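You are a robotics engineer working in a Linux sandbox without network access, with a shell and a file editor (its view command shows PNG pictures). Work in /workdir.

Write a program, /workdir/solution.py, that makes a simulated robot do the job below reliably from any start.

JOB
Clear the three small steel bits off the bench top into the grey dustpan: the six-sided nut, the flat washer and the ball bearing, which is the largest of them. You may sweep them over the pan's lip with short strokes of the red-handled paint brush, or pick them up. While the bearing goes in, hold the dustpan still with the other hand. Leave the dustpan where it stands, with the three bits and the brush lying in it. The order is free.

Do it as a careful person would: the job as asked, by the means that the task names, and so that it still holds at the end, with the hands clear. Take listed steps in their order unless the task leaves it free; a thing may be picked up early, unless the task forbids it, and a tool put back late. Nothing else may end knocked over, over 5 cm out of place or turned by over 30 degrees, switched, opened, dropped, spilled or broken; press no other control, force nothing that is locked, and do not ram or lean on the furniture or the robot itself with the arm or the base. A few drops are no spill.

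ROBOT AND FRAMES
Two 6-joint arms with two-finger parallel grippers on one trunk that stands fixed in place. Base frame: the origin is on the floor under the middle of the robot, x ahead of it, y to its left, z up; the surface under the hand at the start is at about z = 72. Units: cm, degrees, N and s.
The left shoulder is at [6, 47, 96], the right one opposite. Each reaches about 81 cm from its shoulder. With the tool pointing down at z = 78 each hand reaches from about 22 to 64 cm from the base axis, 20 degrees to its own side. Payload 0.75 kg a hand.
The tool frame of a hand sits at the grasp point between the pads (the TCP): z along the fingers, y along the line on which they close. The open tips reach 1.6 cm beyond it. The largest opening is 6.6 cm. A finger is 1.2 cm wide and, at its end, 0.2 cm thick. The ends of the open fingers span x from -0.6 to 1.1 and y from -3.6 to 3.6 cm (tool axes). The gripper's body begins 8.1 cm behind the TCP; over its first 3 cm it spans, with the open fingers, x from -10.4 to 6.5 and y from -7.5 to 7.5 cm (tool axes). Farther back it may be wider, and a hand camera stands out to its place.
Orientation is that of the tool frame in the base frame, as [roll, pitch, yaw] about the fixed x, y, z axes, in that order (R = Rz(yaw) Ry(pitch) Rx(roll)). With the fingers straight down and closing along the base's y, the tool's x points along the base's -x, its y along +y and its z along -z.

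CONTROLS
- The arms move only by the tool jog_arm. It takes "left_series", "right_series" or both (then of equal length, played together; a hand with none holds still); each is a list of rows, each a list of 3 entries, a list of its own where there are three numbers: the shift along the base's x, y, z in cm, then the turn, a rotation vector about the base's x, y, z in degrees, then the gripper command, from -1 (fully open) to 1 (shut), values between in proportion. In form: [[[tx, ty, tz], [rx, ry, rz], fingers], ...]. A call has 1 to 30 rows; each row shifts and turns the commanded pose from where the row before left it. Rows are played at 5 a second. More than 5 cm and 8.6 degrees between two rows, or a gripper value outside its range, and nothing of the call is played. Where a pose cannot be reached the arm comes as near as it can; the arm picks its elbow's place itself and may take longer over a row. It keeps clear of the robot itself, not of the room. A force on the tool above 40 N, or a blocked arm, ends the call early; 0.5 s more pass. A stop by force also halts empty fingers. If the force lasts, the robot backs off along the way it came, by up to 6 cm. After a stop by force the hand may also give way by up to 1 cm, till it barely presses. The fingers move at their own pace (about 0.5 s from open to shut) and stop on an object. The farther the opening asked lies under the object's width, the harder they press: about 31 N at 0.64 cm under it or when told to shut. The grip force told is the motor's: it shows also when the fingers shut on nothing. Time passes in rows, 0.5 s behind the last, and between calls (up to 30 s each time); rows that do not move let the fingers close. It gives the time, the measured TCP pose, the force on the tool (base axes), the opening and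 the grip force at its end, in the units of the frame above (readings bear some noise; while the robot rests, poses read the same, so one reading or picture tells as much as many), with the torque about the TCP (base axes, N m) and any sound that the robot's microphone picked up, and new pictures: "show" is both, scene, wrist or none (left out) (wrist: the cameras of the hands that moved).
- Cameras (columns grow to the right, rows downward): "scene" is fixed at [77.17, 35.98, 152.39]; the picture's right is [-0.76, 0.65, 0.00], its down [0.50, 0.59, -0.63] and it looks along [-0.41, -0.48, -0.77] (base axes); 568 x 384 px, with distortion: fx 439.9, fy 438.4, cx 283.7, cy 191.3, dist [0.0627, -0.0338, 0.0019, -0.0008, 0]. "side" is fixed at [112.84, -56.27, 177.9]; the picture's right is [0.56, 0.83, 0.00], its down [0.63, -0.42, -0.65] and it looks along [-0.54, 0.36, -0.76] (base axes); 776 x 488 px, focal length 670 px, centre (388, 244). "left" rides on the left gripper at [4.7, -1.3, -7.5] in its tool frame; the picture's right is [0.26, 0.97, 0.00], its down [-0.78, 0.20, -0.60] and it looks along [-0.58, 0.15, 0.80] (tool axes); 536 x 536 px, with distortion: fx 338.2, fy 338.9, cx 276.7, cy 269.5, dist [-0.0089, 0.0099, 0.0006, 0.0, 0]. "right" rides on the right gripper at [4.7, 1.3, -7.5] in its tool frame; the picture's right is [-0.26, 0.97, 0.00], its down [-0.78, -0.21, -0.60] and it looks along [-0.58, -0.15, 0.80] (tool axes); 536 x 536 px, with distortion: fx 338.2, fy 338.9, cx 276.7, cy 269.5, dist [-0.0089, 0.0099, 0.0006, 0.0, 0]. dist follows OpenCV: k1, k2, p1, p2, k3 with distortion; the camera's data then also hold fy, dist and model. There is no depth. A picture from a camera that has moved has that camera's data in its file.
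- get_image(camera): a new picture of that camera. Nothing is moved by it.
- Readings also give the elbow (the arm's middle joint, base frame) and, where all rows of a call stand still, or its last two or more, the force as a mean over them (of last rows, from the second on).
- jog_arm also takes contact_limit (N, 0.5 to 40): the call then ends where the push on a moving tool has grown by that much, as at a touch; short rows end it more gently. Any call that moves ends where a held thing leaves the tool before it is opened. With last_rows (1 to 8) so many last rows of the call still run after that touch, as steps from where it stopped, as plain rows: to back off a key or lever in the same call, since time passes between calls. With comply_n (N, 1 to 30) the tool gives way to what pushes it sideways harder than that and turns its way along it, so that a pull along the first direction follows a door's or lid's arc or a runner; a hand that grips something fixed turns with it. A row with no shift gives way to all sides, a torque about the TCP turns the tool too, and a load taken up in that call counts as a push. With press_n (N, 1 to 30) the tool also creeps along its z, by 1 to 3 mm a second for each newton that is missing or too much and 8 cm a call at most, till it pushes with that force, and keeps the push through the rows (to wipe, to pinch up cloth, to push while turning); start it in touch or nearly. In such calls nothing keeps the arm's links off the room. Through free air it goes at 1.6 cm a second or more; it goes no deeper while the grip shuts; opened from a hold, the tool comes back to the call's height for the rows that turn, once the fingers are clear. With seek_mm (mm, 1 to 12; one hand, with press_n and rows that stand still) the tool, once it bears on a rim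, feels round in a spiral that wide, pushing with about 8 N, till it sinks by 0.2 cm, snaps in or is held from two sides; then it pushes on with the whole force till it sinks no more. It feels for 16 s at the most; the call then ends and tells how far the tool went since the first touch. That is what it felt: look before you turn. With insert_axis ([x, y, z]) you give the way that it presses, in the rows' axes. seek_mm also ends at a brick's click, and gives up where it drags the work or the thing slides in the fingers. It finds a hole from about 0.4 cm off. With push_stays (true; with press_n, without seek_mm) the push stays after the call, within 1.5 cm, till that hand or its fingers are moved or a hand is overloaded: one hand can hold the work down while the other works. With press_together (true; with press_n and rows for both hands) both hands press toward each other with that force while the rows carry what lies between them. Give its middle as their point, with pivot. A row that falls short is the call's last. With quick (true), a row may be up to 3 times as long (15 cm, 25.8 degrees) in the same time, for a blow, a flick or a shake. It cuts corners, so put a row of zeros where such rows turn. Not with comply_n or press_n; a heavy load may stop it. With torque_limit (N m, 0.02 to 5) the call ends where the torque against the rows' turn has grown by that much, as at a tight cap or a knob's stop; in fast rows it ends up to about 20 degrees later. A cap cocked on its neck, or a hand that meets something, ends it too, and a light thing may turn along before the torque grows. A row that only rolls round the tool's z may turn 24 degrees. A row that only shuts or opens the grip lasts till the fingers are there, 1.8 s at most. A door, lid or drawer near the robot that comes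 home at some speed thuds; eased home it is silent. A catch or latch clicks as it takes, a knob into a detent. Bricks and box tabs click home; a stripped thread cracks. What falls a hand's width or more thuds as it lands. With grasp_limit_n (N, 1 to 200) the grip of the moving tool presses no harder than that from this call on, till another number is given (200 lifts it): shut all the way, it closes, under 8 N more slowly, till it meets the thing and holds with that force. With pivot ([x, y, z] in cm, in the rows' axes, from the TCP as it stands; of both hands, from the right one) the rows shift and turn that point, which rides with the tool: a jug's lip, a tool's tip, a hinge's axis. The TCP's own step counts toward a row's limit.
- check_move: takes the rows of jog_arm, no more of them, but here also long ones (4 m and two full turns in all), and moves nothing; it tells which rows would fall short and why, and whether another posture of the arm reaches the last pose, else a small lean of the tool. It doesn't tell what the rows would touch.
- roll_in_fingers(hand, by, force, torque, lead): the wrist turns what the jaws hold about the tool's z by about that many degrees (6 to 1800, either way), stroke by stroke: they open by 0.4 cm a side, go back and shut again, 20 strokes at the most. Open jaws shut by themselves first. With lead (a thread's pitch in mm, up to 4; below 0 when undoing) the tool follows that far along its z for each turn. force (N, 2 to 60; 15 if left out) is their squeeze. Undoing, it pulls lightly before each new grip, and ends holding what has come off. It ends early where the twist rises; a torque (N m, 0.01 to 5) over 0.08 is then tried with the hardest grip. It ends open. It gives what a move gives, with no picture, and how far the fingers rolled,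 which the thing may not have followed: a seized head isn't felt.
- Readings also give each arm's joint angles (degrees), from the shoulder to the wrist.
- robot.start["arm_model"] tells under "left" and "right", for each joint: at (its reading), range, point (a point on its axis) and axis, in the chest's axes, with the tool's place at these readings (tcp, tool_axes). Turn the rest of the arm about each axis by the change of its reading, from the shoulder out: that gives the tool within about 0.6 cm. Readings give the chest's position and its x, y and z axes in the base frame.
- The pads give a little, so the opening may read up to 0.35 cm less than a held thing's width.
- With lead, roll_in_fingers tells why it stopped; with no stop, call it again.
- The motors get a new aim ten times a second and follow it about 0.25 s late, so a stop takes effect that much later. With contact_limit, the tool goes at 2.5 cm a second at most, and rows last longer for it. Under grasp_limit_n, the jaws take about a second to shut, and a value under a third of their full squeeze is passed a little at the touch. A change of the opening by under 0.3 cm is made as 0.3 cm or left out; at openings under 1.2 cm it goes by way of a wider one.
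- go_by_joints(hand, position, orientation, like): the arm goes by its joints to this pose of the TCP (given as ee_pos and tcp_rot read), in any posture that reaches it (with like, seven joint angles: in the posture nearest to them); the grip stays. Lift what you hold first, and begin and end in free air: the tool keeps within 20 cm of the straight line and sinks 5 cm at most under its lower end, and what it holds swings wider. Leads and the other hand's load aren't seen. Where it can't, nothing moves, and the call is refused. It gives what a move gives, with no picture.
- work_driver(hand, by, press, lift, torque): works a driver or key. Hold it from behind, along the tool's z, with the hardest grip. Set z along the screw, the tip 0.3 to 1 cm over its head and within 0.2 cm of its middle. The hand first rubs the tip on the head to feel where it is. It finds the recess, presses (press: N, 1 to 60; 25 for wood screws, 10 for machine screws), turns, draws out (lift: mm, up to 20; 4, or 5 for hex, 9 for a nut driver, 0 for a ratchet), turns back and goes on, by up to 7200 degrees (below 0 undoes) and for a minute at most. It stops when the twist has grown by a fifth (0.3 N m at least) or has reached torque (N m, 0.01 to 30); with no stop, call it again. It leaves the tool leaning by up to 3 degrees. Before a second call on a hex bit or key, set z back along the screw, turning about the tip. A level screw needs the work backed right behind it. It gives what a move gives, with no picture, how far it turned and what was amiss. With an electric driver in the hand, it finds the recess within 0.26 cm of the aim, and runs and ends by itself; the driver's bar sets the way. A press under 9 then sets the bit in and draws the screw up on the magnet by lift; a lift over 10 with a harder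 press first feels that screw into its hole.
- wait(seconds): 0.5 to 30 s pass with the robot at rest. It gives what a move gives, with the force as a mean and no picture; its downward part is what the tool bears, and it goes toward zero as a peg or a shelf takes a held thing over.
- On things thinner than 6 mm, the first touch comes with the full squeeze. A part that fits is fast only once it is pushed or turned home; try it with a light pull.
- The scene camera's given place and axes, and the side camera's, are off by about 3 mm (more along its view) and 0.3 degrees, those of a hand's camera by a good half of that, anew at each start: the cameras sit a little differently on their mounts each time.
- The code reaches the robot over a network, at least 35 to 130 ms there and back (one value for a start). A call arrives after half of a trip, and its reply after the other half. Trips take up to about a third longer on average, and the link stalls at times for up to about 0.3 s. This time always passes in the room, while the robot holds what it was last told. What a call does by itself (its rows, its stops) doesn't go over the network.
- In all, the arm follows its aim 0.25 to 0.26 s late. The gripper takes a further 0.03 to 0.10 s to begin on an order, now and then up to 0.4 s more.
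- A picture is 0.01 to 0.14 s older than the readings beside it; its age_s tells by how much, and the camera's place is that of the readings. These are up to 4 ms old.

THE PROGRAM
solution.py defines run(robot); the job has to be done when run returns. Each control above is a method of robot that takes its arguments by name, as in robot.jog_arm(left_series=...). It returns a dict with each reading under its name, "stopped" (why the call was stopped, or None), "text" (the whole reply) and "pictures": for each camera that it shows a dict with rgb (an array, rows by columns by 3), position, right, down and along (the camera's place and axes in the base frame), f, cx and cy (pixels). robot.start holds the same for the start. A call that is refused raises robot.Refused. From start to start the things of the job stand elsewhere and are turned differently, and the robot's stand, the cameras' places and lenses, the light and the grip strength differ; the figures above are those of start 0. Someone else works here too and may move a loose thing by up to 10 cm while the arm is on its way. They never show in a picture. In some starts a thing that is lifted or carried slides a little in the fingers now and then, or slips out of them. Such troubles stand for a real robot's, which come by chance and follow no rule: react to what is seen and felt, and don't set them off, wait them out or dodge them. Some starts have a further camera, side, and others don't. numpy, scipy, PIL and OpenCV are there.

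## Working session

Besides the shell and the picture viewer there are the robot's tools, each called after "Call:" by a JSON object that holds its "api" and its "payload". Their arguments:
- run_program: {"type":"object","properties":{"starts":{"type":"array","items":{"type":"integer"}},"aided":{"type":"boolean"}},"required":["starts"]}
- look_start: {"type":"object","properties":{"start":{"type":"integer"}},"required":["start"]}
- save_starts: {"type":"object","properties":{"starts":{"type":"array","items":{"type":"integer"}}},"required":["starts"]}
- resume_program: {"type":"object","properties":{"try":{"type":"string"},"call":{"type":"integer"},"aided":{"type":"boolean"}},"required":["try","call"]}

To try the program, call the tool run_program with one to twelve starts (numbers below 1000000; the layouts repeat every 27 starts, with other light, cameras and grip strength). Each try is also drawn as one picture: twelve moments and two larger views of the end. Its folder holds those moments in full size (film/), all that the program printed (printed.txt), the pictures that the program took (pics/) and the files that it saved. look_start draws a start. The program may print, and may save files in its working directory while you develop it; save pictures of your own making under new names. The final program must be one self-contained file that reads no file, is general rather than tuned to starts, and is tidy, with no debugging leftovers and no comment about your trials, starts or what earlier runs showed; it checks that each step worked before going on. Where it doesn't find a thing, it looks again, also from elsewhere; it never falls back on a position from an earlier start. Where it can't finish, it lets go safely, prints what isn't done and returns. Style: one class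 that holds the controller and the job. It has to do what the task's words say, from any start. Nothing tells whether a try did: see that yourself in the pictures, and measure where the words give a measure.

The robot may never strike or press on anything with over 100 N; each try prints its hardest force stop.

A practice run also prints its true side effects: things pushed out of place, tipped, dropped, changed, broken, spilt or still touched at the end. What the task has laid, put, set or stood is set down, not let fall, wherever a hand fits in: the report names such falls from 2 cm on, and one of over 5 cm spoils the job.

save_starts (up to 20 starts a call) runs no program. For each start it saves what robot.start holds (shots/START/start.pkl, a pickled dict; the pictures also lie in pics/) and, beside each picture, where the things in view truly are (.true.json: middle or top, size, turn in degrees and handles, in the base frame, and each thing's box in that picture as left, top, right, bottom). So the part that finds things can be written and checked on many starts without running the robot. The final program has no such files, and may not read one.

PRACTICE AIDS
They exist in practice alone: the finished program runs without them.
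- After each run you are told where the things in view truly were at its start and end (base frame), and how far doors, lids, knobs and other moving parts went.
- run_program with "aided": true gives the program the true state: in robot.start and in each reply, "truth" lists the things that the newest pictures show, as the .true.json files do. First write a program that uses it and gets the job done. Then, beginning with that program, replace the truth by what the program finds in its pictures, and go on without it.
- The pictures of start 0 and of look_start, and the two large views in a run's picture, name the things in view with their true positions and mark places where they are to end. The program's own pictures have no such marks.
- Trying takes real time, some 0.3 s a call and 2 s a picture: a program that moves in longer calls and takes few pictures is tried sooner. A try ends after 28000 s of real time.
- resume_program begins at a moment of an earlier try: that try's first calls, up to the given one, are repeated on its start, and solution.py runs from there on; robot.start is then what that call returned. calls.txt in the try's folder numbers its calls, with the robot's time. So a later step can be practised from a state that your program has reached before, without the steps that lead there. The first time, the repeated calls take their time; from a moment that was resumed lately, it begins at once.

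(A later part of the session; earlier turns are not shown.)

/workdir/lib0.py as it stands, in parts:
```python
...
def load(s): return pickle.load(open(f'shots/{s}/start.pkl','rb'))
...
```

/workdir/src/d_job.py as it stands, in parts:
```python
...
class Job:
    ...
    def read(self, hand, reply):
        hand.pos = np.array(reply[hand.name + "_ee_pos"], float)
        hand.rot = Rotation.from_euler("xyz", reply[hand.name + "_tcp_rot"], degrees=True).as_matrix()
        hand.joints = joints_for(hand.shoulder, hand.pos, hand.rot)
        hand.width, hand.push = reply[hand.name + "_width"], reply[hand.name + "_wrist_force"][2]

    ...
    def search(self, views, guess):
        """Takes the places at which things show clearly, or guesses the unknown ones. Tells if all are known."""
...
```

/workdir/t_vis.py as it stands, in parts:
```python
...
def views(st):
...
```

```bash
cd /workdir && python3 chk.py 024; for r in 509874 357847 416696 216080 200901 804528 10082; do echo == $r; grep -B4 "^ *! \(pick\|sight\) the" runs/024_start$r/log.txt | grep "spot\|! " | sed 's/ \+/ /g' | cut -c1-130; done
```

```text
024_start10082 L11 pan0.4 hold['9/0.25']  be(7,-6) wa(10,-1) nu(2,8) br(5,0) droop 0 tours 1 touches 9 maxh 0.15
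024_start200901 L21 pan0.1 hold['1/0.24']  be(8,-5) wa(9,-10) nu(-1,-0) br(5,0) droop 4 tours 1 touches 8 maxh 0.21
024_start216080 L26 pan0.2 hold['1/0.28']  be(2,5) wa(0,1) nu(6,9) br(7,0) droop 0 tours 1 touches 10 maxh 0.3
024_start307613 L2 pan0.4 hold['-15/2.18']  be(3,8) wa(2,5) nu(2,-1) br(6,-1) droop 4 tours 1 touches 10 maxh 0.46
024_start357847 L16 pan0.5 hold['15/0.26']  be(9,-8) wa(10,-2) nu(5,7) br(7,-0) droop 4 tours 1 touches 11 maxh 0.69
024_start402755 L23 pan0.2 hold['-14/2.18']  be(8,7) wa(-1,-0) nu(2,-5) br(6,1) droop 0 tours 1 touches 8 maxh 0.54
024_start416696 L5 pan0.2 hold['-14/2.16']  be(8,7) wa(10,1) nu(2,-5) br(7,-3) droop 0 tours 1 touches 8 maxh 0.83
024_start509874 L6 pan0.2 hold['-15/2.16']  be(5,8) wa(1,7) nu(4,4) br(7,-1) droop 4 tours 1 touches 8 maxh 0.46
024_start667104 L15 pan0.3 hold['-15/2.16']  be(1,4) wa(3,8) nu(0,-0) br(5,-1) droop 0 tours 1 touches 8 maxh 0.52
024_start804528 L9 pan0.3 hold['1/0.25']  be(8,-8) wa(9,-2) nu(10,-4) br(6,1) droop 0 tours 1 touches 9 maxh 0.16
== 509874
 spot brush near [ 60.8 -31.9 -94.76] -> None truth ([60.7, -23.0, 72.8], 170.0, 0)
 ! sight the brush isn't where it was seen
== 357847
 spot washer near [48.78 47.6 0. ] -> None truth ([53.7, 44.3, 72.1], 177.0, 0)
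 ! pick the washer isn't under the hand any more
== 416696
 spot nut near [46.42 19.46 0. ] -> None truth ([52.6, 15.5, 72.4], 136.0, 0)
 ! pick the nut isn't under the hand any more
== 216080
 spot washer near [44.06 38.42 0. ] -> None truth ([42.6, 29.8, 72.1], -90.0, 0)
 ! pick the washer isn't under the hand any more
 spot washer near [44.06 38.42 0. ] -> None truth ([42.6, 29.8, 72.1], -90.0, 0)
 ! sight the washer isn't where it was seen
== 200901
 spot nut near [34.78 17.66 0. ] -> None truth ([40.7, 18.6, 72.4], 170.0, 0)
 ! pick the nut isn't under the hand any more
== 804528
 spot nut near [35.06 24.72 0. ] -> None truth ([36.2, 16.9, 72.4], 70.0, 0)
 ! pick the nut isn't under the hand any more
== 10082
 spot nut near [59.22 24.98 0. ] -> None truth ([62.4, 20.3, 72.4], -94.0, 0)
 ! pick the nut isn't under the hand any more
```

```bash
cd /workdir && grep -n "fit_brush\|search \|> tour\|spot brush\|> put_away" runs/024_start509874/log.txt | sed 's/ \+/ /g' | cut -c1-200 | head -40
```

```text
3:> tour [call 0 t=0]
13:> search [call 11 t=18.1]
20: fit_brush [ 61.32 -23.01 170. ] -> [ 61.47 -23.01 170. ] 0.83 level 0.0
21: fit_brush [ 70.8 -24.4 -10. ] -> [ 70.5 -24.4 -7.08] 0.60 level 0.0
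22:search pan [52. 1.8 12.01] ([51.6, 1.8, 75.2], 12.0, 0) be [39.9 32.6 0. ] br [ 61.47 -23.01 170. ] wa [48. 25.8 0. ] nu [29.3 21.7 0. ]
27:> put_away bearing [call 11 t=18.1]
106:> put_away brush [call 65 t=103.5]
112: fit_brush [ 61.2 -31.6 -90. ] -> [ 60.75 -31.9 -94.87] 0.76 level 0.0
113: fit_brush [ 62. -23.6 80. ] -> [ 62.1 -23.3 77.54] 0.54 level 0.0
114: fit_brush [ 61.2 -22.8 170. ] -> [ 61.5 -23.1 166.16] 0.71 level 0.0
115: fit_brush [ 68.13 -17.66 40. ] -> [ 68.53 -17.31 38.97] 0.59 level 0.0
116: fit_brush [ 61.47 -23.01 170. ] -> [ 61.57 -23.11 171.2 ] 0.67 level 0.0
117: fit_brush [ 60.75 -31.9 -94.87] -> [ 60.8 -31.9 -94.76] 0.76 level 0.0
118: fit_brush [ 61.5 -23.1 166.16] -> [ 61.55 -23.1 170.8 ] 0.67 level 0.0
119: fit_brush [ 68.53 -17.31 38.97] -> [ 68.53 -17.31 38.97] 0.59 level 0.0
120: fit_brush [ 62.1 -23.3 77.54] -> [ 62.1 -23.3 77.54] 0.54 level 0.0
121: spot brush near [ 61.47 -23.01 170. ] -> [ 60.8 -31.9 -94.76] truth ([60.7, -23.0, 72.8], 170.0, 0)
125: spot brush near [ 60.8 -31.9 -94.76] -> None truth ([60.7, -23.0, 72.8], 170.0, 0)
129:> put_away brush [call 72 t=124.6]
133: > search [call 77 t=128.4]
137: fit_brush [ 61.32 -23.01 170. ] -> [ 61.42 -23.01 170. ] 0.82 level 0.0
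138: fit_brush [ 70. -24.4 -10. ] -> [ 70.45 -24.5 -8.51] 0.61 level 0.0
139: fit_brush [91.14 62.53 50. ] -> [91.19 62.33 46.22] 0.55 level 0.0
140: fit_brush [ 85.2 54.8 -130. ] -> [ 85.8 54.8 -129.94] 0.42 level 0.0
141: search pan [52.24 1.88 11.49] ([51.8, 1.9, 75.2], 12.0, 0) be [55.82 10.39 0. ] br [ 61.42 -23.01 170. ] wa [48. 25.8 0. ] nu [29.3 21.7 0. ]
146: fit_brush [ 61.2 -22.8 170. ] -> [ 61.5 -23.05 168.11] 0.83 level 0.0
147: fit_brush [ 69.73 -18.8 30. ] -> [ 69.48 -18.65 30.52] 0.60 level 0.0
148: fit_brush [ 63.39 -31.48 -80. ] -> [ 64.79 -30.98 -69.34] 0.51 level 0.0
149: fit_brush [ 62. -23.6 90. ] -> [ 62.15 -23.4 88.97] 0.46 level 0.0
150: fit_brush [ 61.42 -23.01 170. ] -> [ 61.42 -23.06 173.44] 0.83 level 0.0
151: fit_brush [ 61.5 -23.05 168.11] -> [ 61.4 -23.05 173.21] 0.83 level 0.0
152: fit_brush [ 69.48 -18.65 30.52] -> [ 69.48 -18.65 30.52] 0.60 level 0.0
153: fit_brush [ 64.79 -30.98 -69.34] -> [ 63.04 -31.53 -80. ] 0.52 level 0.0
154: fit_brush [ 62.15 -23.4 88.97] -> [ 62.2 -23.35 85.99] 0.47 level 0.0
155: spot brush near [ 61.42 -23.01 170. ] -> [ 61.42 -23.06 173.44] truth ([60.7, -23.0, 72.8], 170.0, 0)
160: fit_brush [ 61.42 -23.06 173.44] -> [ 61.32 -23.01 169.54] 0.97 level 0.0
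161: spot brush near [ 61.42 -23.06 173.44] -> [ 61.32 -23.01 169.54] truth ([60.7, -23.0, 72.8], 170.0, 0)
176: fit_brush [ 61.32 -23.01 169.54] -> [ 61.27 -23.01 169.6 ] 0.97 level 0.0
177: spot brush near [ 61.32 -23.01 169.54] -> [ 61.27 -23.01 169.6 ] truth ([60.7, -23.0, 72.8], 170.0, 0)
210: fit_brush [ 59.6 2.8 -120. ] -> [ 59.2 2.85 -116.05] 0.75 level 0.0
```

View /workdir/runs/024_start509874/film.png

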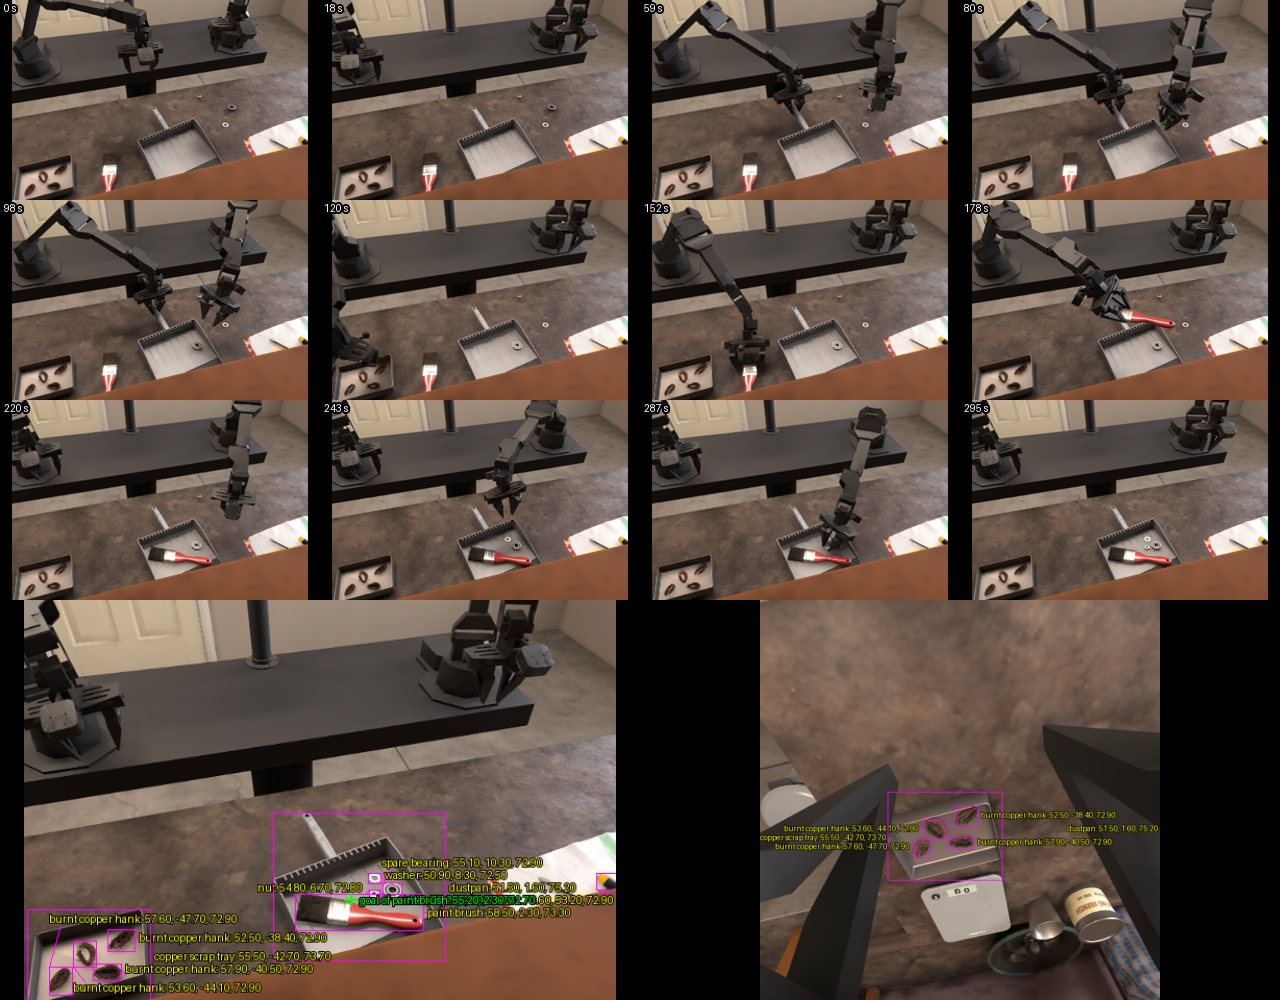

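```bash
cd /workdir && sed -n 106,131p runs/024_start509874/log.txt | grep "look\|plan" | cut -c1-160; python3 - <<'EOF'
import pickle,numpy as np,re
from PIL import Image
V=pickle.load(open('runs/024_start509874/views.pkl','rb'))
L=open('runs/024_start509874/log.txt').read().split('\n')[105:160]
ids=[int(m[1]) for l in L if (m:=re.search(r'look #(\d+) r',l))]
print(ids)
ims=[(V[i]['rgb']*(0.5+0.5*V[i]['seen'][...,None])).astype(np.uint8) for i in (ids[0],ids[-2])]
Image.fromarray(np.hstack(ims)).save('v/b509.png')
EOF
```

```text
    plan brush right cost 34.6 direct True tilt 40 w5.0 yaw 170 goal [ 7. -1.]
    look #12 r z84.9 reg shift [ 0.81 -0.37 -0.1 ] twist [-0.7   0.39 -0.62]
    plan brush right cost 36.9 direct True tilt 40 w5.0 yaw -95 goal [ 7. -1.]
    look #13 r z83.7 reg shift [0.55 0.14 0.06] twist [0.37 0.59 0.57]
  look #14 l z97.3 reg shift [ 0.5  -0.56 -0.1 ] twist [-3.84 -1.13 -2.28]
[12, 13, 15, 16, 17]
```

View /workdir/v/b509.png

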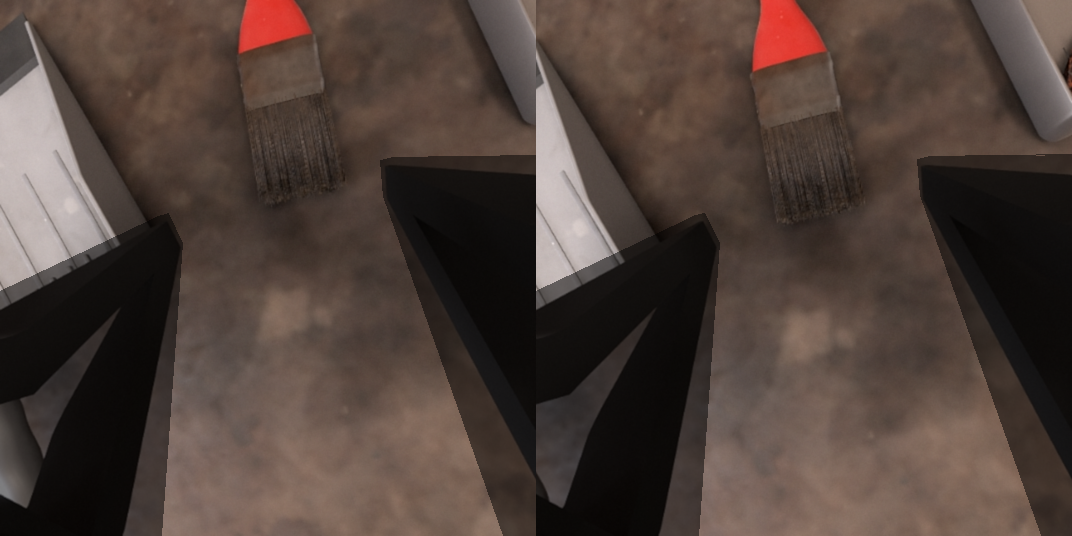

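```bash
cd /workdir && cat > t_bm.py <<'EOF'
import glob,re,numpy as np
R=[]
for f in sorted(glob.glob('runs/0*/log.txt')):
    L=open(f).read().split('\n');ctx='';fits=[];plan=''
    for l in L:
        m=re.match(r' *> (sight|pick|set_down|search|put_away)',l)
        if m: ctx=m[1]
        if 'plan brush' in l: plan=' '.join(l.split()[7:10])
        if 'look #' in l: fits=[];vid=re.search(r'#(\d+)',l)[1]
        m=re.search(r'fit_brush \[(.*?)\] -> \[(.*?)\] (\S+)',l)
        if m: fits.append((np.array(m[2].split(),float),float(m[3])))
        m=re.search(r'spot brush near \[(.*?)\] -> (.*?) truth \(\[(.*?)\], (\S+), ',l)
        if m:
            c=np.array(m[3].split(','),float);a=float(m[4])
            ok=[s for p,s in fits if np.hypot(*(p[:2]-c[:2]))<2.2 and abs((p[2]-a+180)%360-180)<15]
            bad=[s for p,s in fits if not(np.hypot(*(p[:2]-c[:2]))<3 and abs((p[2]-a+180)%360-180)<25)]
            R.append((max(ok,default=0),max(bad,default=0),f[5:-8],'L%d'%(int(f[5:-8].split('start')[1])%27),ctx,plan,vid,'None' if 'None' in m[2] else ''))
print(len(R))
for r in sorted(R)[:26]:print(*r)
print()
for r in sorted(R,key=lambda r:r[0]-r[1])[:8]:print(*r)
EOF
python3 t_bm.py
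```

```text
514
0 0 024_start509874 L6 sight tilt 40 w5.0 13 None
0 0.55 017_start212 L23 pick tilt -20 w2.3 17 None
0.53 0.47 017_start229 L13 set_down tilt 25 w5.0 16 None
0.62 0 017_start212 L23 pick tilt 20 w2.3 19 
0.65 0 017_start212 L23 pick tilt 20 w2.3 20 
0.67 0 016_start194 L5 pick tilt -20 w5.0 18 
0.67 0.61 017_start212 L23 sight tilt -20 w2.3 16 
0.67 0.7 016_start200 L11 sight tilt 35 w5.0 12 
0.67 0.7 024_start804528 L9 set_down tilt 0 w2.3 15 None
0.7 0.62 009_start60 L6 set_down tilt 40 w4.8 18 
0.71 0 016_start194 L5 pick tilt -20 w5.0 19 
0.71 0.76 008_start60 L6 sight tilt 40 w4.8 9 None
0.71 0.76 024_start509874 L6 sight tilt 40 w5.0 12 
0.72 0 017_start239 L23 pick tilt -20 w2.3 18 
0.72 0 024_start416696 L5 pick tilt 25 w5.0 14 
0.73 0 009_start40 L13 pick tilt -25 w2.1 19 
0.73 0 009_start43 L16 pick tilt 0 w2.1 11 
0.73 0 017_start232 L16 pick tilt 0 w2.3 13 
0.73 0.66 010_start124 L16 set_down tilt 40 w2.3 23 
0.74 0 022_start742933 L1 pick tilt -10 w2.3 18 
0.75 0 011_start118 L10 pick tilt 0 w3.1 39 
0.75 0 016_start197 L8 pick tilt -20 w2.3 51 
0.75 0.55 012_start40 L13 set_down tilt 25 w5.0 16 
0.75 0.61 024_start509874 L6 set_down tilt 40 w5.0 20 
0.76 0 011_start118 L10 pick tilt -25 w2.3 34 
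0.76 0 017_start229 L13 pick tilt 25 w5.0 14 

0 0.55 017_start212 L23 pick tilt -20 w2.3 17 None
0.71 0.76 008_start60 L6 sight tilt 40 w4.8 9 None
0.71 0.76 024_start509874 L6 sight tilt 40 w5.0 12 
0.67 0.7 016_start200 L11 sight tilt 35 w5.0 12 
0.67 0.7 024_start804528 L9 set_down tilt 0 w2.3 15 None
0 0 024_start509874 L6 sight tilt 40 w5.0 13 None
0.88 0.84 011_start130 L22 set_down tilt 0 w2.3 32 
0.89 0.84 015_start157 L22 set_down tilt 0 w2.3 22 
```

```bash
cd /workdir && ls && cat build.sh && wc -l src/*.py && cat src/a_head.py src/b_vision.py
```

```text
__pycache__
avg.py
build.sh
cacheviews.py
chk.py
ends.py
fin0.py
final_v3.py
kin0.py
lg.sh
lib0.py
mont.py
o1.txt
o2.txt
pics
reg0.py
runs
shots
showv.py
sol_dev_v2.py
solution.py
src
src_v1
src_v2
src_v3
start0
sub.py
summ.py
t2.py
t3.py
t_bm.py
t_brush.py
t_droop.py
t_err.py
t_false.py
t_first.py
t_flat.py
t_flat2.py
t_h2.py
t_hang.py
t_hold.py
t_margin.py
t_mem.py
t_place.py
t_plan.py
t_rand.py
t_reg.py
t_reg2.py
t_rel.py
t_ring.py
t_slip.py
t_touch.py
t_vis.py
t_x.py
tbl.py
v
views.pkl
vlib.py
#!/bin/sh
cd /workdir
cat src/a_head.py src/b_vision.py src/c_arm.py src/d_job.py > solution.py
[ "$1" = dev ] && cat src/z_dev.py >> solution.py
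[ "$2" = noside ] && sed -i 's/^_NOSIDE = False/_NOSIDE = True/' solution.py
python3 -m py_compile solution.py && wc -l solution.py
  121 src/a_head.py
  372 src/b_vision.py
  150 src/c_arm.py
  696 src/d_job.py
  109 src/z_dev.py
 1448 total
"""Clears the nut, the washer and the ball bearing into the dustpan and lays the brush in with them.

Lengths are in cm and angles in radians, unless they are marked as degrees. A thing's pose is
(x, y, yaw) on the bench; a hand's pose is a position and a rotation matrix.
"""
from types import SimpleNamespace

import cv2
import numpy as np
from scipy.optimize import least_squares
from scipy.spatial import cKDTree
from scipy.spatial.transform import Rotation

BENCH = 72.0
UP = np.array([0.0, 0.0, 1.0])
DOWN = np.diag([-1.0, 1.0, -1.0])

# The map of the bench top, on which pictures are compared.
CELL = 0.2
MAP = np.stack(np.meshgrid(np.arange(14, 90, CELL), np.arange(-62, 62, CELL), [BENCH], indexing="ij"), -1)[:, :, 0]

# The gripper, in tool axes: the middle of the fingertips' end and of their grip, and the largest opening.
TIP, PINCH = np.array([0.36, 0.0, 1.6]), np.array([0.36, 0.0, 0.8])
OPEN = 6.6

# The dustpan, in its own axes: x runs from the handle to the lip, heights count from the bench.
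PAN_BACK, PAN_TEETH, PAN_FLOOR_END, PAN_LIP, PAN_SIDE, PAN_FLOOR = -4.3, -3.1, 12.5, 17.15, 12.1, 0.35
WALL_X, WALL_TOP = (PAN_BACK, 1.5, PAN_LIP), (5.2, 5.2, 0.7)
HANDLE_X, HANDLE_TOP, HANDLE_HALF = (-17.15, PAN_BACK), (6.4, 5.3), 1.15

# The brush, in its own axes: x runs from the handle's end to the bristles.
BRUSH_X = (-11.1, -10.3, -8.5, -6.0, -3.5, -2.0, 0.0, 1.6, 11.0)
BRUSH_HALF = (0.3, 1.2, 1.55, 1.35, 1.05, 1.3, 2.1, 2.4, 2.6)
BRUSH_RED_END, BRUSH_THICK = 1.6, 1.7

# The bits: outer radius, radius of the hole, height.
BITS = {"bearing": (1.75, 0.76, 1.1), "washer": (1.2, 0.53, 0.25), "nut": (0.87, 0.43, 0.8)}

THINGS = ("bearing", "brush", "washer", "nut")


# ---------------------------------------------------------------- geometry

def turn(axis, angle):
    """Rotation matrices about the axis 0, 1 or 2, for any array of angles."""
    angle = np.asarray(angle, float)
    i, j = (axis + 1) % 3, (axis + 2) % 3
    out = np.zeros(angle.shape + (3, 3))
    out[..., axis, axis] = 1
    out[..., i, i] = out[..., j, j] = np.cos(angle)
    out[..., j, i] = np.sin(angle)
    out[..., i, j] = -np.sin(angle)
    return out


def matrix(rotvec):
    return Rotation.from_rotvec(rotvec).as_matrix()


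def rotvec(rot):
    return Rotation.from_matrix(rot).as_rotvec()


def inverse(rot):
    return np.swapaxes(rot, -1, -2)


def wrap(angle):
    return (angle + np.pi) % (2 * np.pi) - np.pi


def length(vectors):
    return np.linalg.norm(vectors, axis=-1)


def grid(*axes):
    """All combinations of the axes' values, one a row."""
    return np.stack(np.meshgrid(*axes, indexing="ij"), -1).reshape(-1, len(axes)).astype(float)


def to_base(poses, points):
    """Points (n, 3) of a thing that lies at poses (..., 3), in the base frame: (..., n, 3)."""
    poses = np.asarray(poses, float)
    origin = poses * [1, 1, 0] + BENCH * UP
    return np.asarray(points, float) @ inverse(turn(2, poses[..., 2])) + origin[..., None, :]


def to_thing(pose, points):
    """Points of the base frame in the axes of a thing that lies at the pose."""
    return (points - [pose[0], pose[1], BENCH]) @ turn(2, pose[2])


def carried(pose, before, after):
    """Where a thing at the pose gets to when what it lies on moves from one pose to another."""
    place = to_base(after, to_thing(before, to_base(pose, np.zeros((1, 3)))))[0]
    return np.r_[place[:2], pose[2] + after[2] - before[2]]


def outline(lines, spacing):
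    """Points along straight lines, and the lines' direction at each."""
    points, ways = [], []
    for a, b in np.asarray(lines, float):
        n = max(2, int(length(b - a) / spacing))
        points.append(a + (np.arange(n)[:, None] + 0.5) / n * (b - a))
        ways.append(np.tile((b - a) / length(b - a), (n, 1)))
    return np.vstack(points), np.vstack(ways)


def mirrored(lines):
    return np.concatenate([lines, np.asarray(lines) * [1, -1, 1]])


def climb(score, start, steps):
    """The best point of ever finer grids round the start, and its score; steps holds (step, count) pairs."""
    best, value = np.asarray(start, float), 0.0
    for step, count in steps:
        points = best + grid(*[np.arange(-count, count + 1) * s if s else [0] for s in step])
        values = score(points, step[0])
        best, value = points[values.argmax()], values.max()
    return best, value


# ---------------------------------------------------------------- pictures

def blur(image, sigma):
    return cv2.GaussianBlur(image, (0, 0), sigma)


def make_view(picture):
    """A picture with its camera; 'seen' marks the pixels that show the room and not the fingers."""
    rgb = np.asarray(picture["rgb"], np.float32)
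    return SimpleNamespace(
        rgb=rgb, seen=np.ones(rgb.shape[:2], np.float32), fields={},
        pos=np.array(picture["position"], float),
        axes=matrix(rotvec([picture["right"], picture["down"], picture["along"]])),
        focal=np.array([picture["f"], picture.get("fy", picture["f"])]),
        centre=np.array([picture["cx"], picture["cy"]]), dist=picture.get("dist", np.zeros(5)))


def shifted(view, about, error):
    """The view with its camera shifted by error[:3] and turned by error[3:] about a point."""
    rot = matrix(error[3:])
    moved = dict(pos=about + error[:3] + rot @ (view.pos - about), axes=view.axes @ rot.T)
    return SimpleNamespace(**{**vars(view), **moved})


def project(view, points):
    local = (points - view.pos) @ view.axes.T
    depth = np.maximum(local[..., 2], 0.01)
    x, y = local[..., 0] / depth, local[..., 1] / depth
    k1, k2, p1, p2 = view.dist[:4]
    r2 = np.minimum(x * x + y * y, 1.6)
    gain = 1 + k1 * r2 + k2 * r2 * r2
    u = x * gain + 2 * p1 * x * y + p2 * (r2 + 2 * x * x)
    v = y * gain + p1 * (r2 + 2 * y * y) + 2 * p2 * x * y
    return np.clip(np.stack([u, v], -1) * view.focal + view.centre, -9000, 9000).astype(np.float32)


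def sample(image, pixels):
    """The image's values at pixels (k, n, 2); zero outside the picture."""
    return cv2.remap(image, pixels, None, cv2.INTER_LINEAR)


def pixels_for(view, place, size):
    """How many pixels a size measures at a place on the bench."""
    return size * view.focal[0] / length(view.pos - [place[0], place[1], BENCH])


def top_view(view, places):
    """The picture redrawn on a square-celled grid of places, and which of them it shows."""
    pixels = project(view, places)
    seen = sample(view.seen, pixels)
    middle = np.median(places[seen > 0.5], 0) if seen.max() > 0.5 else view.pos
    fine = pixels_for(view, middle, length(places[1, 0] - places[0, 0]))
    smooth = blur(view.rgb, np.clip(0.45 * fine, 0.3, 6))
    top = cv2.remap(smooth, pixels, None, cv2.INTER_CUBIC, borderMode=cv2.BORDER_REPLICATE)
    return np.maximum(top, 0), (seen > 0.99).astype(np.float32)


def edge_tensor(image, sigma, softness):
    """Edges of brightness and of colour: their strength (below 1) along twice their angle, as two channels."""
    smooth = blur(np.log(image + 8), sigma)
    gx, gy = (cv2.Sobel(smooth, -1, i, 1 - i) * sigma / 8 for i in (1, 0))
    gx, gy = (g + 1.5 * (g - g.mean(2, keepdims=True)) for g in (gx, gy))
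    tensor = np.stack([(gx * gx - gy * gy).sum(2), (2 * gx * gy).sum(2)], -1)
    size = np.sqrt(length(tensor))[..., None]
    return tensor / ((size + softness) * size + 1e-9)


def field(view, kind, sigma):
    """The picture's edges, or how red it is (-1 to 1), smoothed over about sigma pixels."""
    sigma = float(2 ** (np.round(2 * np.log2(np.clip(sigma, 0.7, 16))) / 2))
    if (kind, sigma) not in view.fields:
        if kind == "red":
            red, green, blue = np.moveaxis(np.log(blur(view.rgb, 0.6) + 8), 2, 0)
            value = blur(np.clip((red - green - np.abs(green - blue) - 0.27) / 0.13, -1, 1), sigma)
        elif sigma > 2:
            value = blur(field(view, kind, 2), np.sqrt(sigma ** 2 - 4)) * np.sqrt(sigma / 2)
        else:
            value = edge_tensor(view.rgb, sigma, 0.08)
        view.fields[kind, sigma] = value.astype(np.float32)
    return view.fields[kind, sigma]


def edge_match(view, points, ways, sigma):
    """How well an edge runs along its way at each point (k, n, 3), and whether the point is seen."""
    pixels = project(view, points)
    dx, dy = np.moveaxis(project(view, points + 0.05 * ways) - pixels, -1, 0)
    found = sample(field(view, "edge", sigma), pixels)
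    match = (found[..., 0] * (dy * dy - dx * dx) - found[..., 1] * 2 * dx * dy) / (dx * dx + dy * dy + 1e-9)
    return match, sample(view.seen, pixels)


def seen_mean(parts, least):
    """The mean of (values, seen) pairs over their seen points, of which a share of 'least' is expected."""
    total = sum((values * seen).sum(-1) for values, seen in parts)
    count = sum(seen.sum(-1) for _, seen in parts)
    return total / np.maximum(count, least * parts[0][1].shape[-1])


def edge_score(views, shape, poses, tolerance, least):
    """How well the outline of a thing at each of the poses lies on edges of the views."""
    points, ways = to_base(poses, shape[0]), shape[1] @ inverse(turn(2, poses[:, 2]))
    place = poses.mean(0)
    return seen_mean([edge_match(v, points, ways, pixels_for(v, place, tolerance)) for v in views], least)


def peaks(poses, values, count, apart):
    """The best poses that differ from each other in place or in turn, with their values."""
    values, found = values.copy(), []
    while len(found) < count and values.max(initial=0) > 0:
        best = poses[values.argmax()]
        found.append((best, values.max()))
        values[(length(poses[:, :2] - best[:2]) < apart) & (np.abs(wrap(poses[:, 2] - best[2])) < 0.7)] = 0
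    return found


# ---------------------------------------------------------------- where a hand and its camera truly are

FINGER_EDGES = outline(mirrored([
    [(0.84, OPEN / 2 + 0.14, 1.59), (1.37, OPEN / 2 + 1.23, -0.91)],
    [(0.84, OPEN / 2, 1.59), (-0.11, OPEN / 2, 1.59)],
    [(-0.11, OPEN / 2, 1.59), (-0.67, OPEN / 2, -1.41)]]), 0.08)


def mount_offset(view, pos, rot):
    """How far the camera sits from its given place, in tool axes, by the outline of the open fingers."""
    points, ways = FINGER_EDGES

    def score(offsets, step):
        shown = pos + (points - offsets[:, None]) @ rot.T
        return edge_match(view, shown, ways @ rot.T, 2.8 if step > 0.1 else 1)[0].mean(1)

    return climb(score, np.zeros(3), [((0.12,) * 3, 7), ((0.05,) * 3, 3), ((0.02,) * 3, 2)])


def hide_fingers(view, pos, rot, width):
    for side in (-1, 1):
        corners = [(0.36 + x * (0.55 + 0.22 * back), side * (width / 2 + y), 1.68 - back)
                   for back in (0, 7) for x in (-1, 1) for y in (-0.07, 0.25 + 0.48 * back)]
        corners += [(x, side * (width / 2 + y), -6.6) for x in (-3.2, 2.0) for y in (-0.2, 3.5)]
        pixels = project(view, pos + np.array(corners) @ rot.T)
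        cv2.fillConvexPoly(view.seen, cv2.convexHull(pixels.astype(np.int32)), 0)


def hide_balls(view, balls):
    for ball in balls:
        depth = (ball[:3] - view.pos) @ view.axes[2]
        if depth > 2 * ball[3]:
            column, row = project(view, ball[:3])
            cv2.circle(view.seen, (int(column), int(row)), int(ball[3] * view.focal[0] / depth) + 2, 0, -1)


def without_holes(view, pan):
    """The view without the dustpan's parts that look like holes: the comb on its back wall and its handle's end."""
    teeth = grid([(PAN_BACK + PAN_TEETH) / 2], np.arange(-PAN_SIDE, PAN_SIDE, 0.5), [WALL_TOP[0] - 0.2], [0.8])
    balls = np.vstack([teeth, (HANDLE_X[0] + 1.3, 0, HANDLE_TOP[0] - 0.3, 1.7)])
    view = SimpleNamespace(**{**vars(view), "seen": view.seen.copy()})
    hide_balls(view, np.c_[to_base(pan, balls[:, :3]), balls[:, 3]])
    return view


def bench_texture(view):
    """The blotches of the bench top on the map, and the cells where the view shows them well."""
    top, seen = top_view(view, MAP)
    grey = np.log(top.mean(2) + 6)
    bold = (np.abs(blur(grey, 1) - blur(grey, 4)) > 0.17) | (top.min(2) > 245) | (seen == 0)
    good = cv2.erode((~bold).astype(np.float32), np.ones((7, 7)))
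    good *= length(MAP - view.pos) < 2.6 * (view.pos[2] - BENCH)

    def mean(image, sigma):
        return blur(image * good, sigma) / (blur(good, sigma) + 1e-3)

    texture = (mean(grey, 1) - mean(grey, 6)) * good
    return np.clip(texture / (np.sqrt(mean(texture ** 2, 12)) + 0.012), -2.5, 2.5), good


def match_patches(own, known, half, search, thin):
    """Patches of one bench texture that show in another: their places in both, and their likeness."""
    (texture, good), (other, other_good) = ([a[::thin, ::thin] for a in pair] for pair in (own, known))
    size, rim = (2 * half + 1,) * 2, half + search
    usable = (cv2.blur(good, size) * cv2.blur(other_good, size) > 0.7)[half:-half, half:-half]
    stride = max(3, int(np.sqrt(usable.sum() / 250)))
    other = np.pad(other, search)
    found = []
    for i, j in np.argwhere(usable[::stride, ::stride]) * stride:
        window = other[i:i + 2 * rim + 1, j:j + 2 * rim + 1]
        like = cv2.matchTemplate(window, texture[i:i + size[0], j:j + size[0]], cv2.TM_CCORR_NORMED)
        _, best, _, (b, a) = cv2.minMaxLoc(like)
        if best > 0.35 and 0 < min(a, b) and max(a, b) < 2 * search:
            lines = like[a - 1:a + 2, b], like[a, b - 1:b + 2]
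            fine = [0.5 * (p - r) / min(p + r - 2 * q, -1e-6) for p, q, r in lines]
            place = MAP[(i + half) * thin, (j + half) * thin, :2]
            found.append([*place, *(place + CELL * thin * (np.add([a, b], fine) - search)), best])
    found = np.reshape(found, (-1, 5))
    return found[:, :2].copy(), found[:, 2:4].copy(), found[:, 4]


def register(view, about, known, error):
    """The error of the view's camera that lays its bench texture on the known one; None if that is unsure."""
    expected = error
    for half, search, thin in ((9, 18, 2), (14, 6, 1), (12, 3, 1)):
        guess = shifted(view, about, error)
        own, there, weight = match_patches(bench_texture(guess), known, half, search, thin)
        if len(own) < 20:
            return None
        rays = (np.c_[own, np.full(len(own), BENCH)] - guess.pos) @ guess.axes.T

        def misses(x):
            camera = shifted(view, about, x)
            ways = rays @ camera.axes
            return camera.pos[:2] + ways[:, :2] * (BENCH - camera.pos[2]) / ways[:, 2:] - there

        def residuals(x):
            return np.r_[(misses(x) * weight[:, None]).ravel() / 0.08, (x - expected) / np.repeat([0.6, 0.05], 3)]

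        if thin > 1:
            agree = cv2.estimateAffine2D(own, there, ransacReprojThreshold=0.7)[1]
            weight = weight * agree.ravel()
            error = least_squares(residuals, error).x
        error = least_squares(residuals, error, loss="cauchy").x
    fits = length(misses(error)) < 0.3
    spread = np.linalg.eigvalsh(np.cov(own[fits].T))[0] ** 0.5 if fits.sum() > 30 else 0
    sure = fits.mean() > 0.45 and spread > 2.0 and length(error[:3]) < 4 and length(error[3:]) < 0.2
    return error if sure else None


# ---------------------------------------------------------------- the dustpan

PAN_EDGES = outline(mirrored([
    [(PAN_FLOOR_END, 0, PAN_FLOOR), (PAN_FLOOR_END, PAN_SIDE, PAN_FLOOR)],
    [(PAN_LIP, 0, 0.05), (PAN_LIP, PAN_SIDE, 0.05)],
    [(PAN_BACK - 0.1, 1.5, WALL_TOP[0]), (PAN_BACK - 0.1, PAN_SIDE, WALL_TOP[0])],
    [(PAN_BACK, PAN_SIDE + 0.1, WALL_TOP[0]), (WALL_X[1], PAN_SIDE + 0.1, WALL_TOP[1])],
    [(WALL_X[1], PAN_SIDE + 0.1, WALL_TOP[1]), (PAN_LIP, PAN_SIDE + 0.1, WALL_TOP[2])],
    [(-15.5, HANDLE_HALF, 5.5), (-5.5, HANDLE_HALF, 4.5)]]), 0.7)


def fit_pan(views, pose):
    """The dustpan's pose next to a rough one, and how well its edges match (0 to 1)."""
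    def score(poses, step):
        return edge_score(views, PAN_EDGES, poses, 0.7 * step, 0.35)

    return climb(score, pose, [((0.5, 0.5, 0.035), 3), ((0.2, 0.2, 0.014), 2), ((0.08, 0.08, 0.005), 3)])


def find_pan(views, near, radius):
    """The dustpan's pose anywhere within a radius of a place, and how well its edges match (0 to 1)."""
    levels, thin, half = np.array([0.3, 2.0, 3.6, 5.1]), 3, 37
    maps = []
    for level in levels:
        tops = [top_view(view, MAP + level * UP) for view in views]
        edges = sum(edge_tensor(top, 1, 0.08) * seen[..., None] for top, seen in tops)
        edges /= np.maximum(sum(seen for _, seen in tops), 1)[..., None]
        maps.append(np.pad(blur(edges, 2.5)[::thin, ::thin], ((half, half), (half, half), (0, 0))))
    places = MAP[::thin, ::thin]
    rows, columns = places.shape[:2]
    poses, values = [], []
    for yaw in np.radians(np.arange(-180, 180, 5)):
        total = np.where(length(places[..., :2] - near[:2]) < radius, 0, -np.inf)
        for point, way in zip(*(part[::2] @ turn(2, yaw).T for part in PAN_EDGES)):
            i, j = np.round(point[:2] / (CELL * thin)).astype(int) + half
            edges = maps[np.abs(levels - point[2]).argmin()][i:i + rows, j:j + columns]
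            total += edges[..., 0] * (way[0] ** 2 - way[1] ** 2) - edges[..., 1] * 2 * way[0] * way[1]
        poses.append([*places.reshape(-1, 3)[total.argmax(), :2], yaw])
        values.append(total.max())
    fits = [fit_pan(views, pose) for pose, _ in peaks(np.array(poses), np.array(values), 4, 4)]
    return max(fits, key=lambda fit: fit[1], default=(None, 0))


# ---------------------------------------------------------------- the brush

def brush_band(inset):
    """Points round the brush's red handle, at half its height, moved in by the inset."""
    x = np.linspace(-10.3, BRUSH_RED_END - 0.6, 14)
    y = np.interp(x, BRUSH_X, BRUSH_HALF) - inset
    ends = [(BRUSH_X[0] + inset, 0)] * 2 + [(BRUSH_RED_END - 1.5 * inset, y) for y in (-1.4, -0.5, 0.5, 1.4)]
    flat = np.vstack([np.c_[x, y], np.c_[x, -y], ends])
    return np.c_[flat, np.full(len(flat), BRUSH_THICK / 2)]


def brush_score(views, poses, level, tolerance):
    """How well the views show red just inside the handle's outline and none outside it, for each pose."""
    inside, parts = to_base(poses, brush_band(1.5 * tolerance) + level * UP), []
    for view in views:
        pixel = length(inside.mean((0, 1)) - view.pos) / view.focal[0]
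        outside = to_base(poses, brush_band(-2.2 * tolerance - 2.5 * pixel) + level * UP)
        pixels = project(view, np.concatenate([inside, outside], 1))
        red = sample(field(view, "red", tolerance / pixel), pixels)
        parts.append((red * np.repeat([1, -1], inside.shape[1]), sample(view.seen, pixels)))
    return seen_mean(parts, 0.45)


def fit_brush(views, pose, level):
    """The pose of the brush next to a rough one, at a level above the bench, and its match (0 to 1)."""
    def score(poses, step):
        return brush_score(views, poses, level, max(step, 0.18))

    return climb(score, pose, [((0.4, 0.4, 0.06), 4), ((0.15, 0.15, 0.025), 3), ((0.05, 0.05, 0.008), 3)])


def find_brush(views):
    """The likeliest poses of the brush with their matches, the best first."""
    places = MAP[::4, ::4] + BRUSH_THICK / 2 * UP
    red = np.max([sample(field(v, "red", 1) * v.seen, project(v, places)) for v in views], 0) > 0.3
    if not red.any():
        return []
    poses = np.array([(x + reach * np.cos(yaw), y + reach * np.sin(yaw), yaw) for x, y, _ in places[red]
                      for yaw in np.radians(np.arange(-180, 180, 10)) for reach in (0, 8)])
    parts = np.array_split(poses, len(poses) // 4000 + 1)
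    values = np.concatenate([brush_score(views, part, 0, 0.4) for part in parts])
    return sorted((fit_brush(views, pose, 0) for pose, _ in peaks(poses, values, 4, 4)), key=lambda fit: -fit[1])


def brush_droop(view, pos, rot, grasp):
    """How far the brush has tipped between the fingers, about the tool's y, by the outline of its red handle."""
    x = np.linspace(BRUSH_X[0] + 0.9, BRUSH_RED_END - 0.7, 20)
    y = np.maximum(np.interp(x, BRUSH_X, BRUSH_HALF) - BRUSH_THICK / 2, 0)
    balls = np.vstack([np.c_[x, side * y, np.full(len(x), BRUSH_THICK / 2)] for side in (-1, 0, 1)])
    angles = np.radians(np.arange(-80, 81, 4))
    centres = pos - view.pos + tipped(balls, grasp, angles) @ rot.T
    pixels = grid(*(np.arange(4, size, 8) for size in view.seen.shape[::-1]))
    rays = np.c_[(pixels - view.centre) / view.focal, np.ones(len(pixels))] @ view.axes
    rays /= length(rays)[:, None]
    red = sample(field(view, "red", 1) * view.seen, pixels[None].astype(np.float32))[0]
    covered = [(each @ rays.T > np.sqrt(np.maximum(length(each) ** 2 - BRUSH_THICK ** 2 / 4, 0))[:, None]).any(0)
               for each in centres]
    return angles[np.argmax(covered @ red)]


# ---------------------------------------------------------------- the bits

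def ring_scores(view, name, places):
    """How much each of a grid of places looks like the middle of the bit's underside, and where that shows."""
    outer, hole, height = BITS[name]
    cell = length(places[1, 0] - places[0, 0])
    top, seen = top_view(view, places + height * UP)
    tensor = edge_tensor(top, 0.9, 0.04) * seen[..., None]
    half = int((outer + 1) / cell)
    row, column = np.mgrid[-half:half + 1, -half:half + 1] * cell
    radius, angle = np.hypot(row, column), 2 * np.arctan2(row, column)

    def ring(size):
        weight = np.exp(-0.5 * ((radius - size) / max(0.6 * cell, 0.04)) ** 2)
        weight /= weight.sum()
        parts = [cv2.filter2D(tensor[..., i], -1, weight * wave(angle)) for i, wave in enumerate((np.cos, np.sin))]
        return np.maximum(sum(parts), 0) / np.maximum(cv2.filter2D(seen, -1, weight), 0.7)

    # Round a bit there are no further rings, and steel has little colour.
    beyond = np.maximum(ring(outer + 0.5), ring(outer + 0.8))
    colour = blur(np.log((top.max(2) + 25) / (top.min(2) + 25)), 0.6 * outer / cell)
    doubt = np.maximum(beyond - 0.15, 0) + np.maximum(colour - 0.4, 0)
    return (ring(outer) ** 2 * ring(hole)) ** (1 / 3) - doubt, seen


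def find_bits(views, places):
    """For each bit, its likeliest poses on a grid of places with their matches, the best first."""
    middle = places.mean((0, 1))
    weights = np.array([pixels_for(view, middle, 1) for view in views]) ** 0.5
    scores = {}
    for name in BITS:
        total = count = 0
        for view, weight in zip(views, weights):
            score, seen = ring_scores(view, name, places)
            total, count = total + weight * score * seen, count + weight * seen
        scores[name] = total / np.maximum(count, min(weights.sum(), 1.5 * weights.mean()))
    reach = np.ones((2 * int(0.7 / length(places[1, 0] - places[0, 0])) + 1,) * 2)
    best = cv2.dilate(np.max(list(scores.values()), 0), reach)
    found = {}
    for name, score in scores.items():
        tops = (score >= best) & (score > 0.25)
        found[name] = peaks(places[tops] * [1, 1, 0], score[tops], 4, 2)
    return found
```

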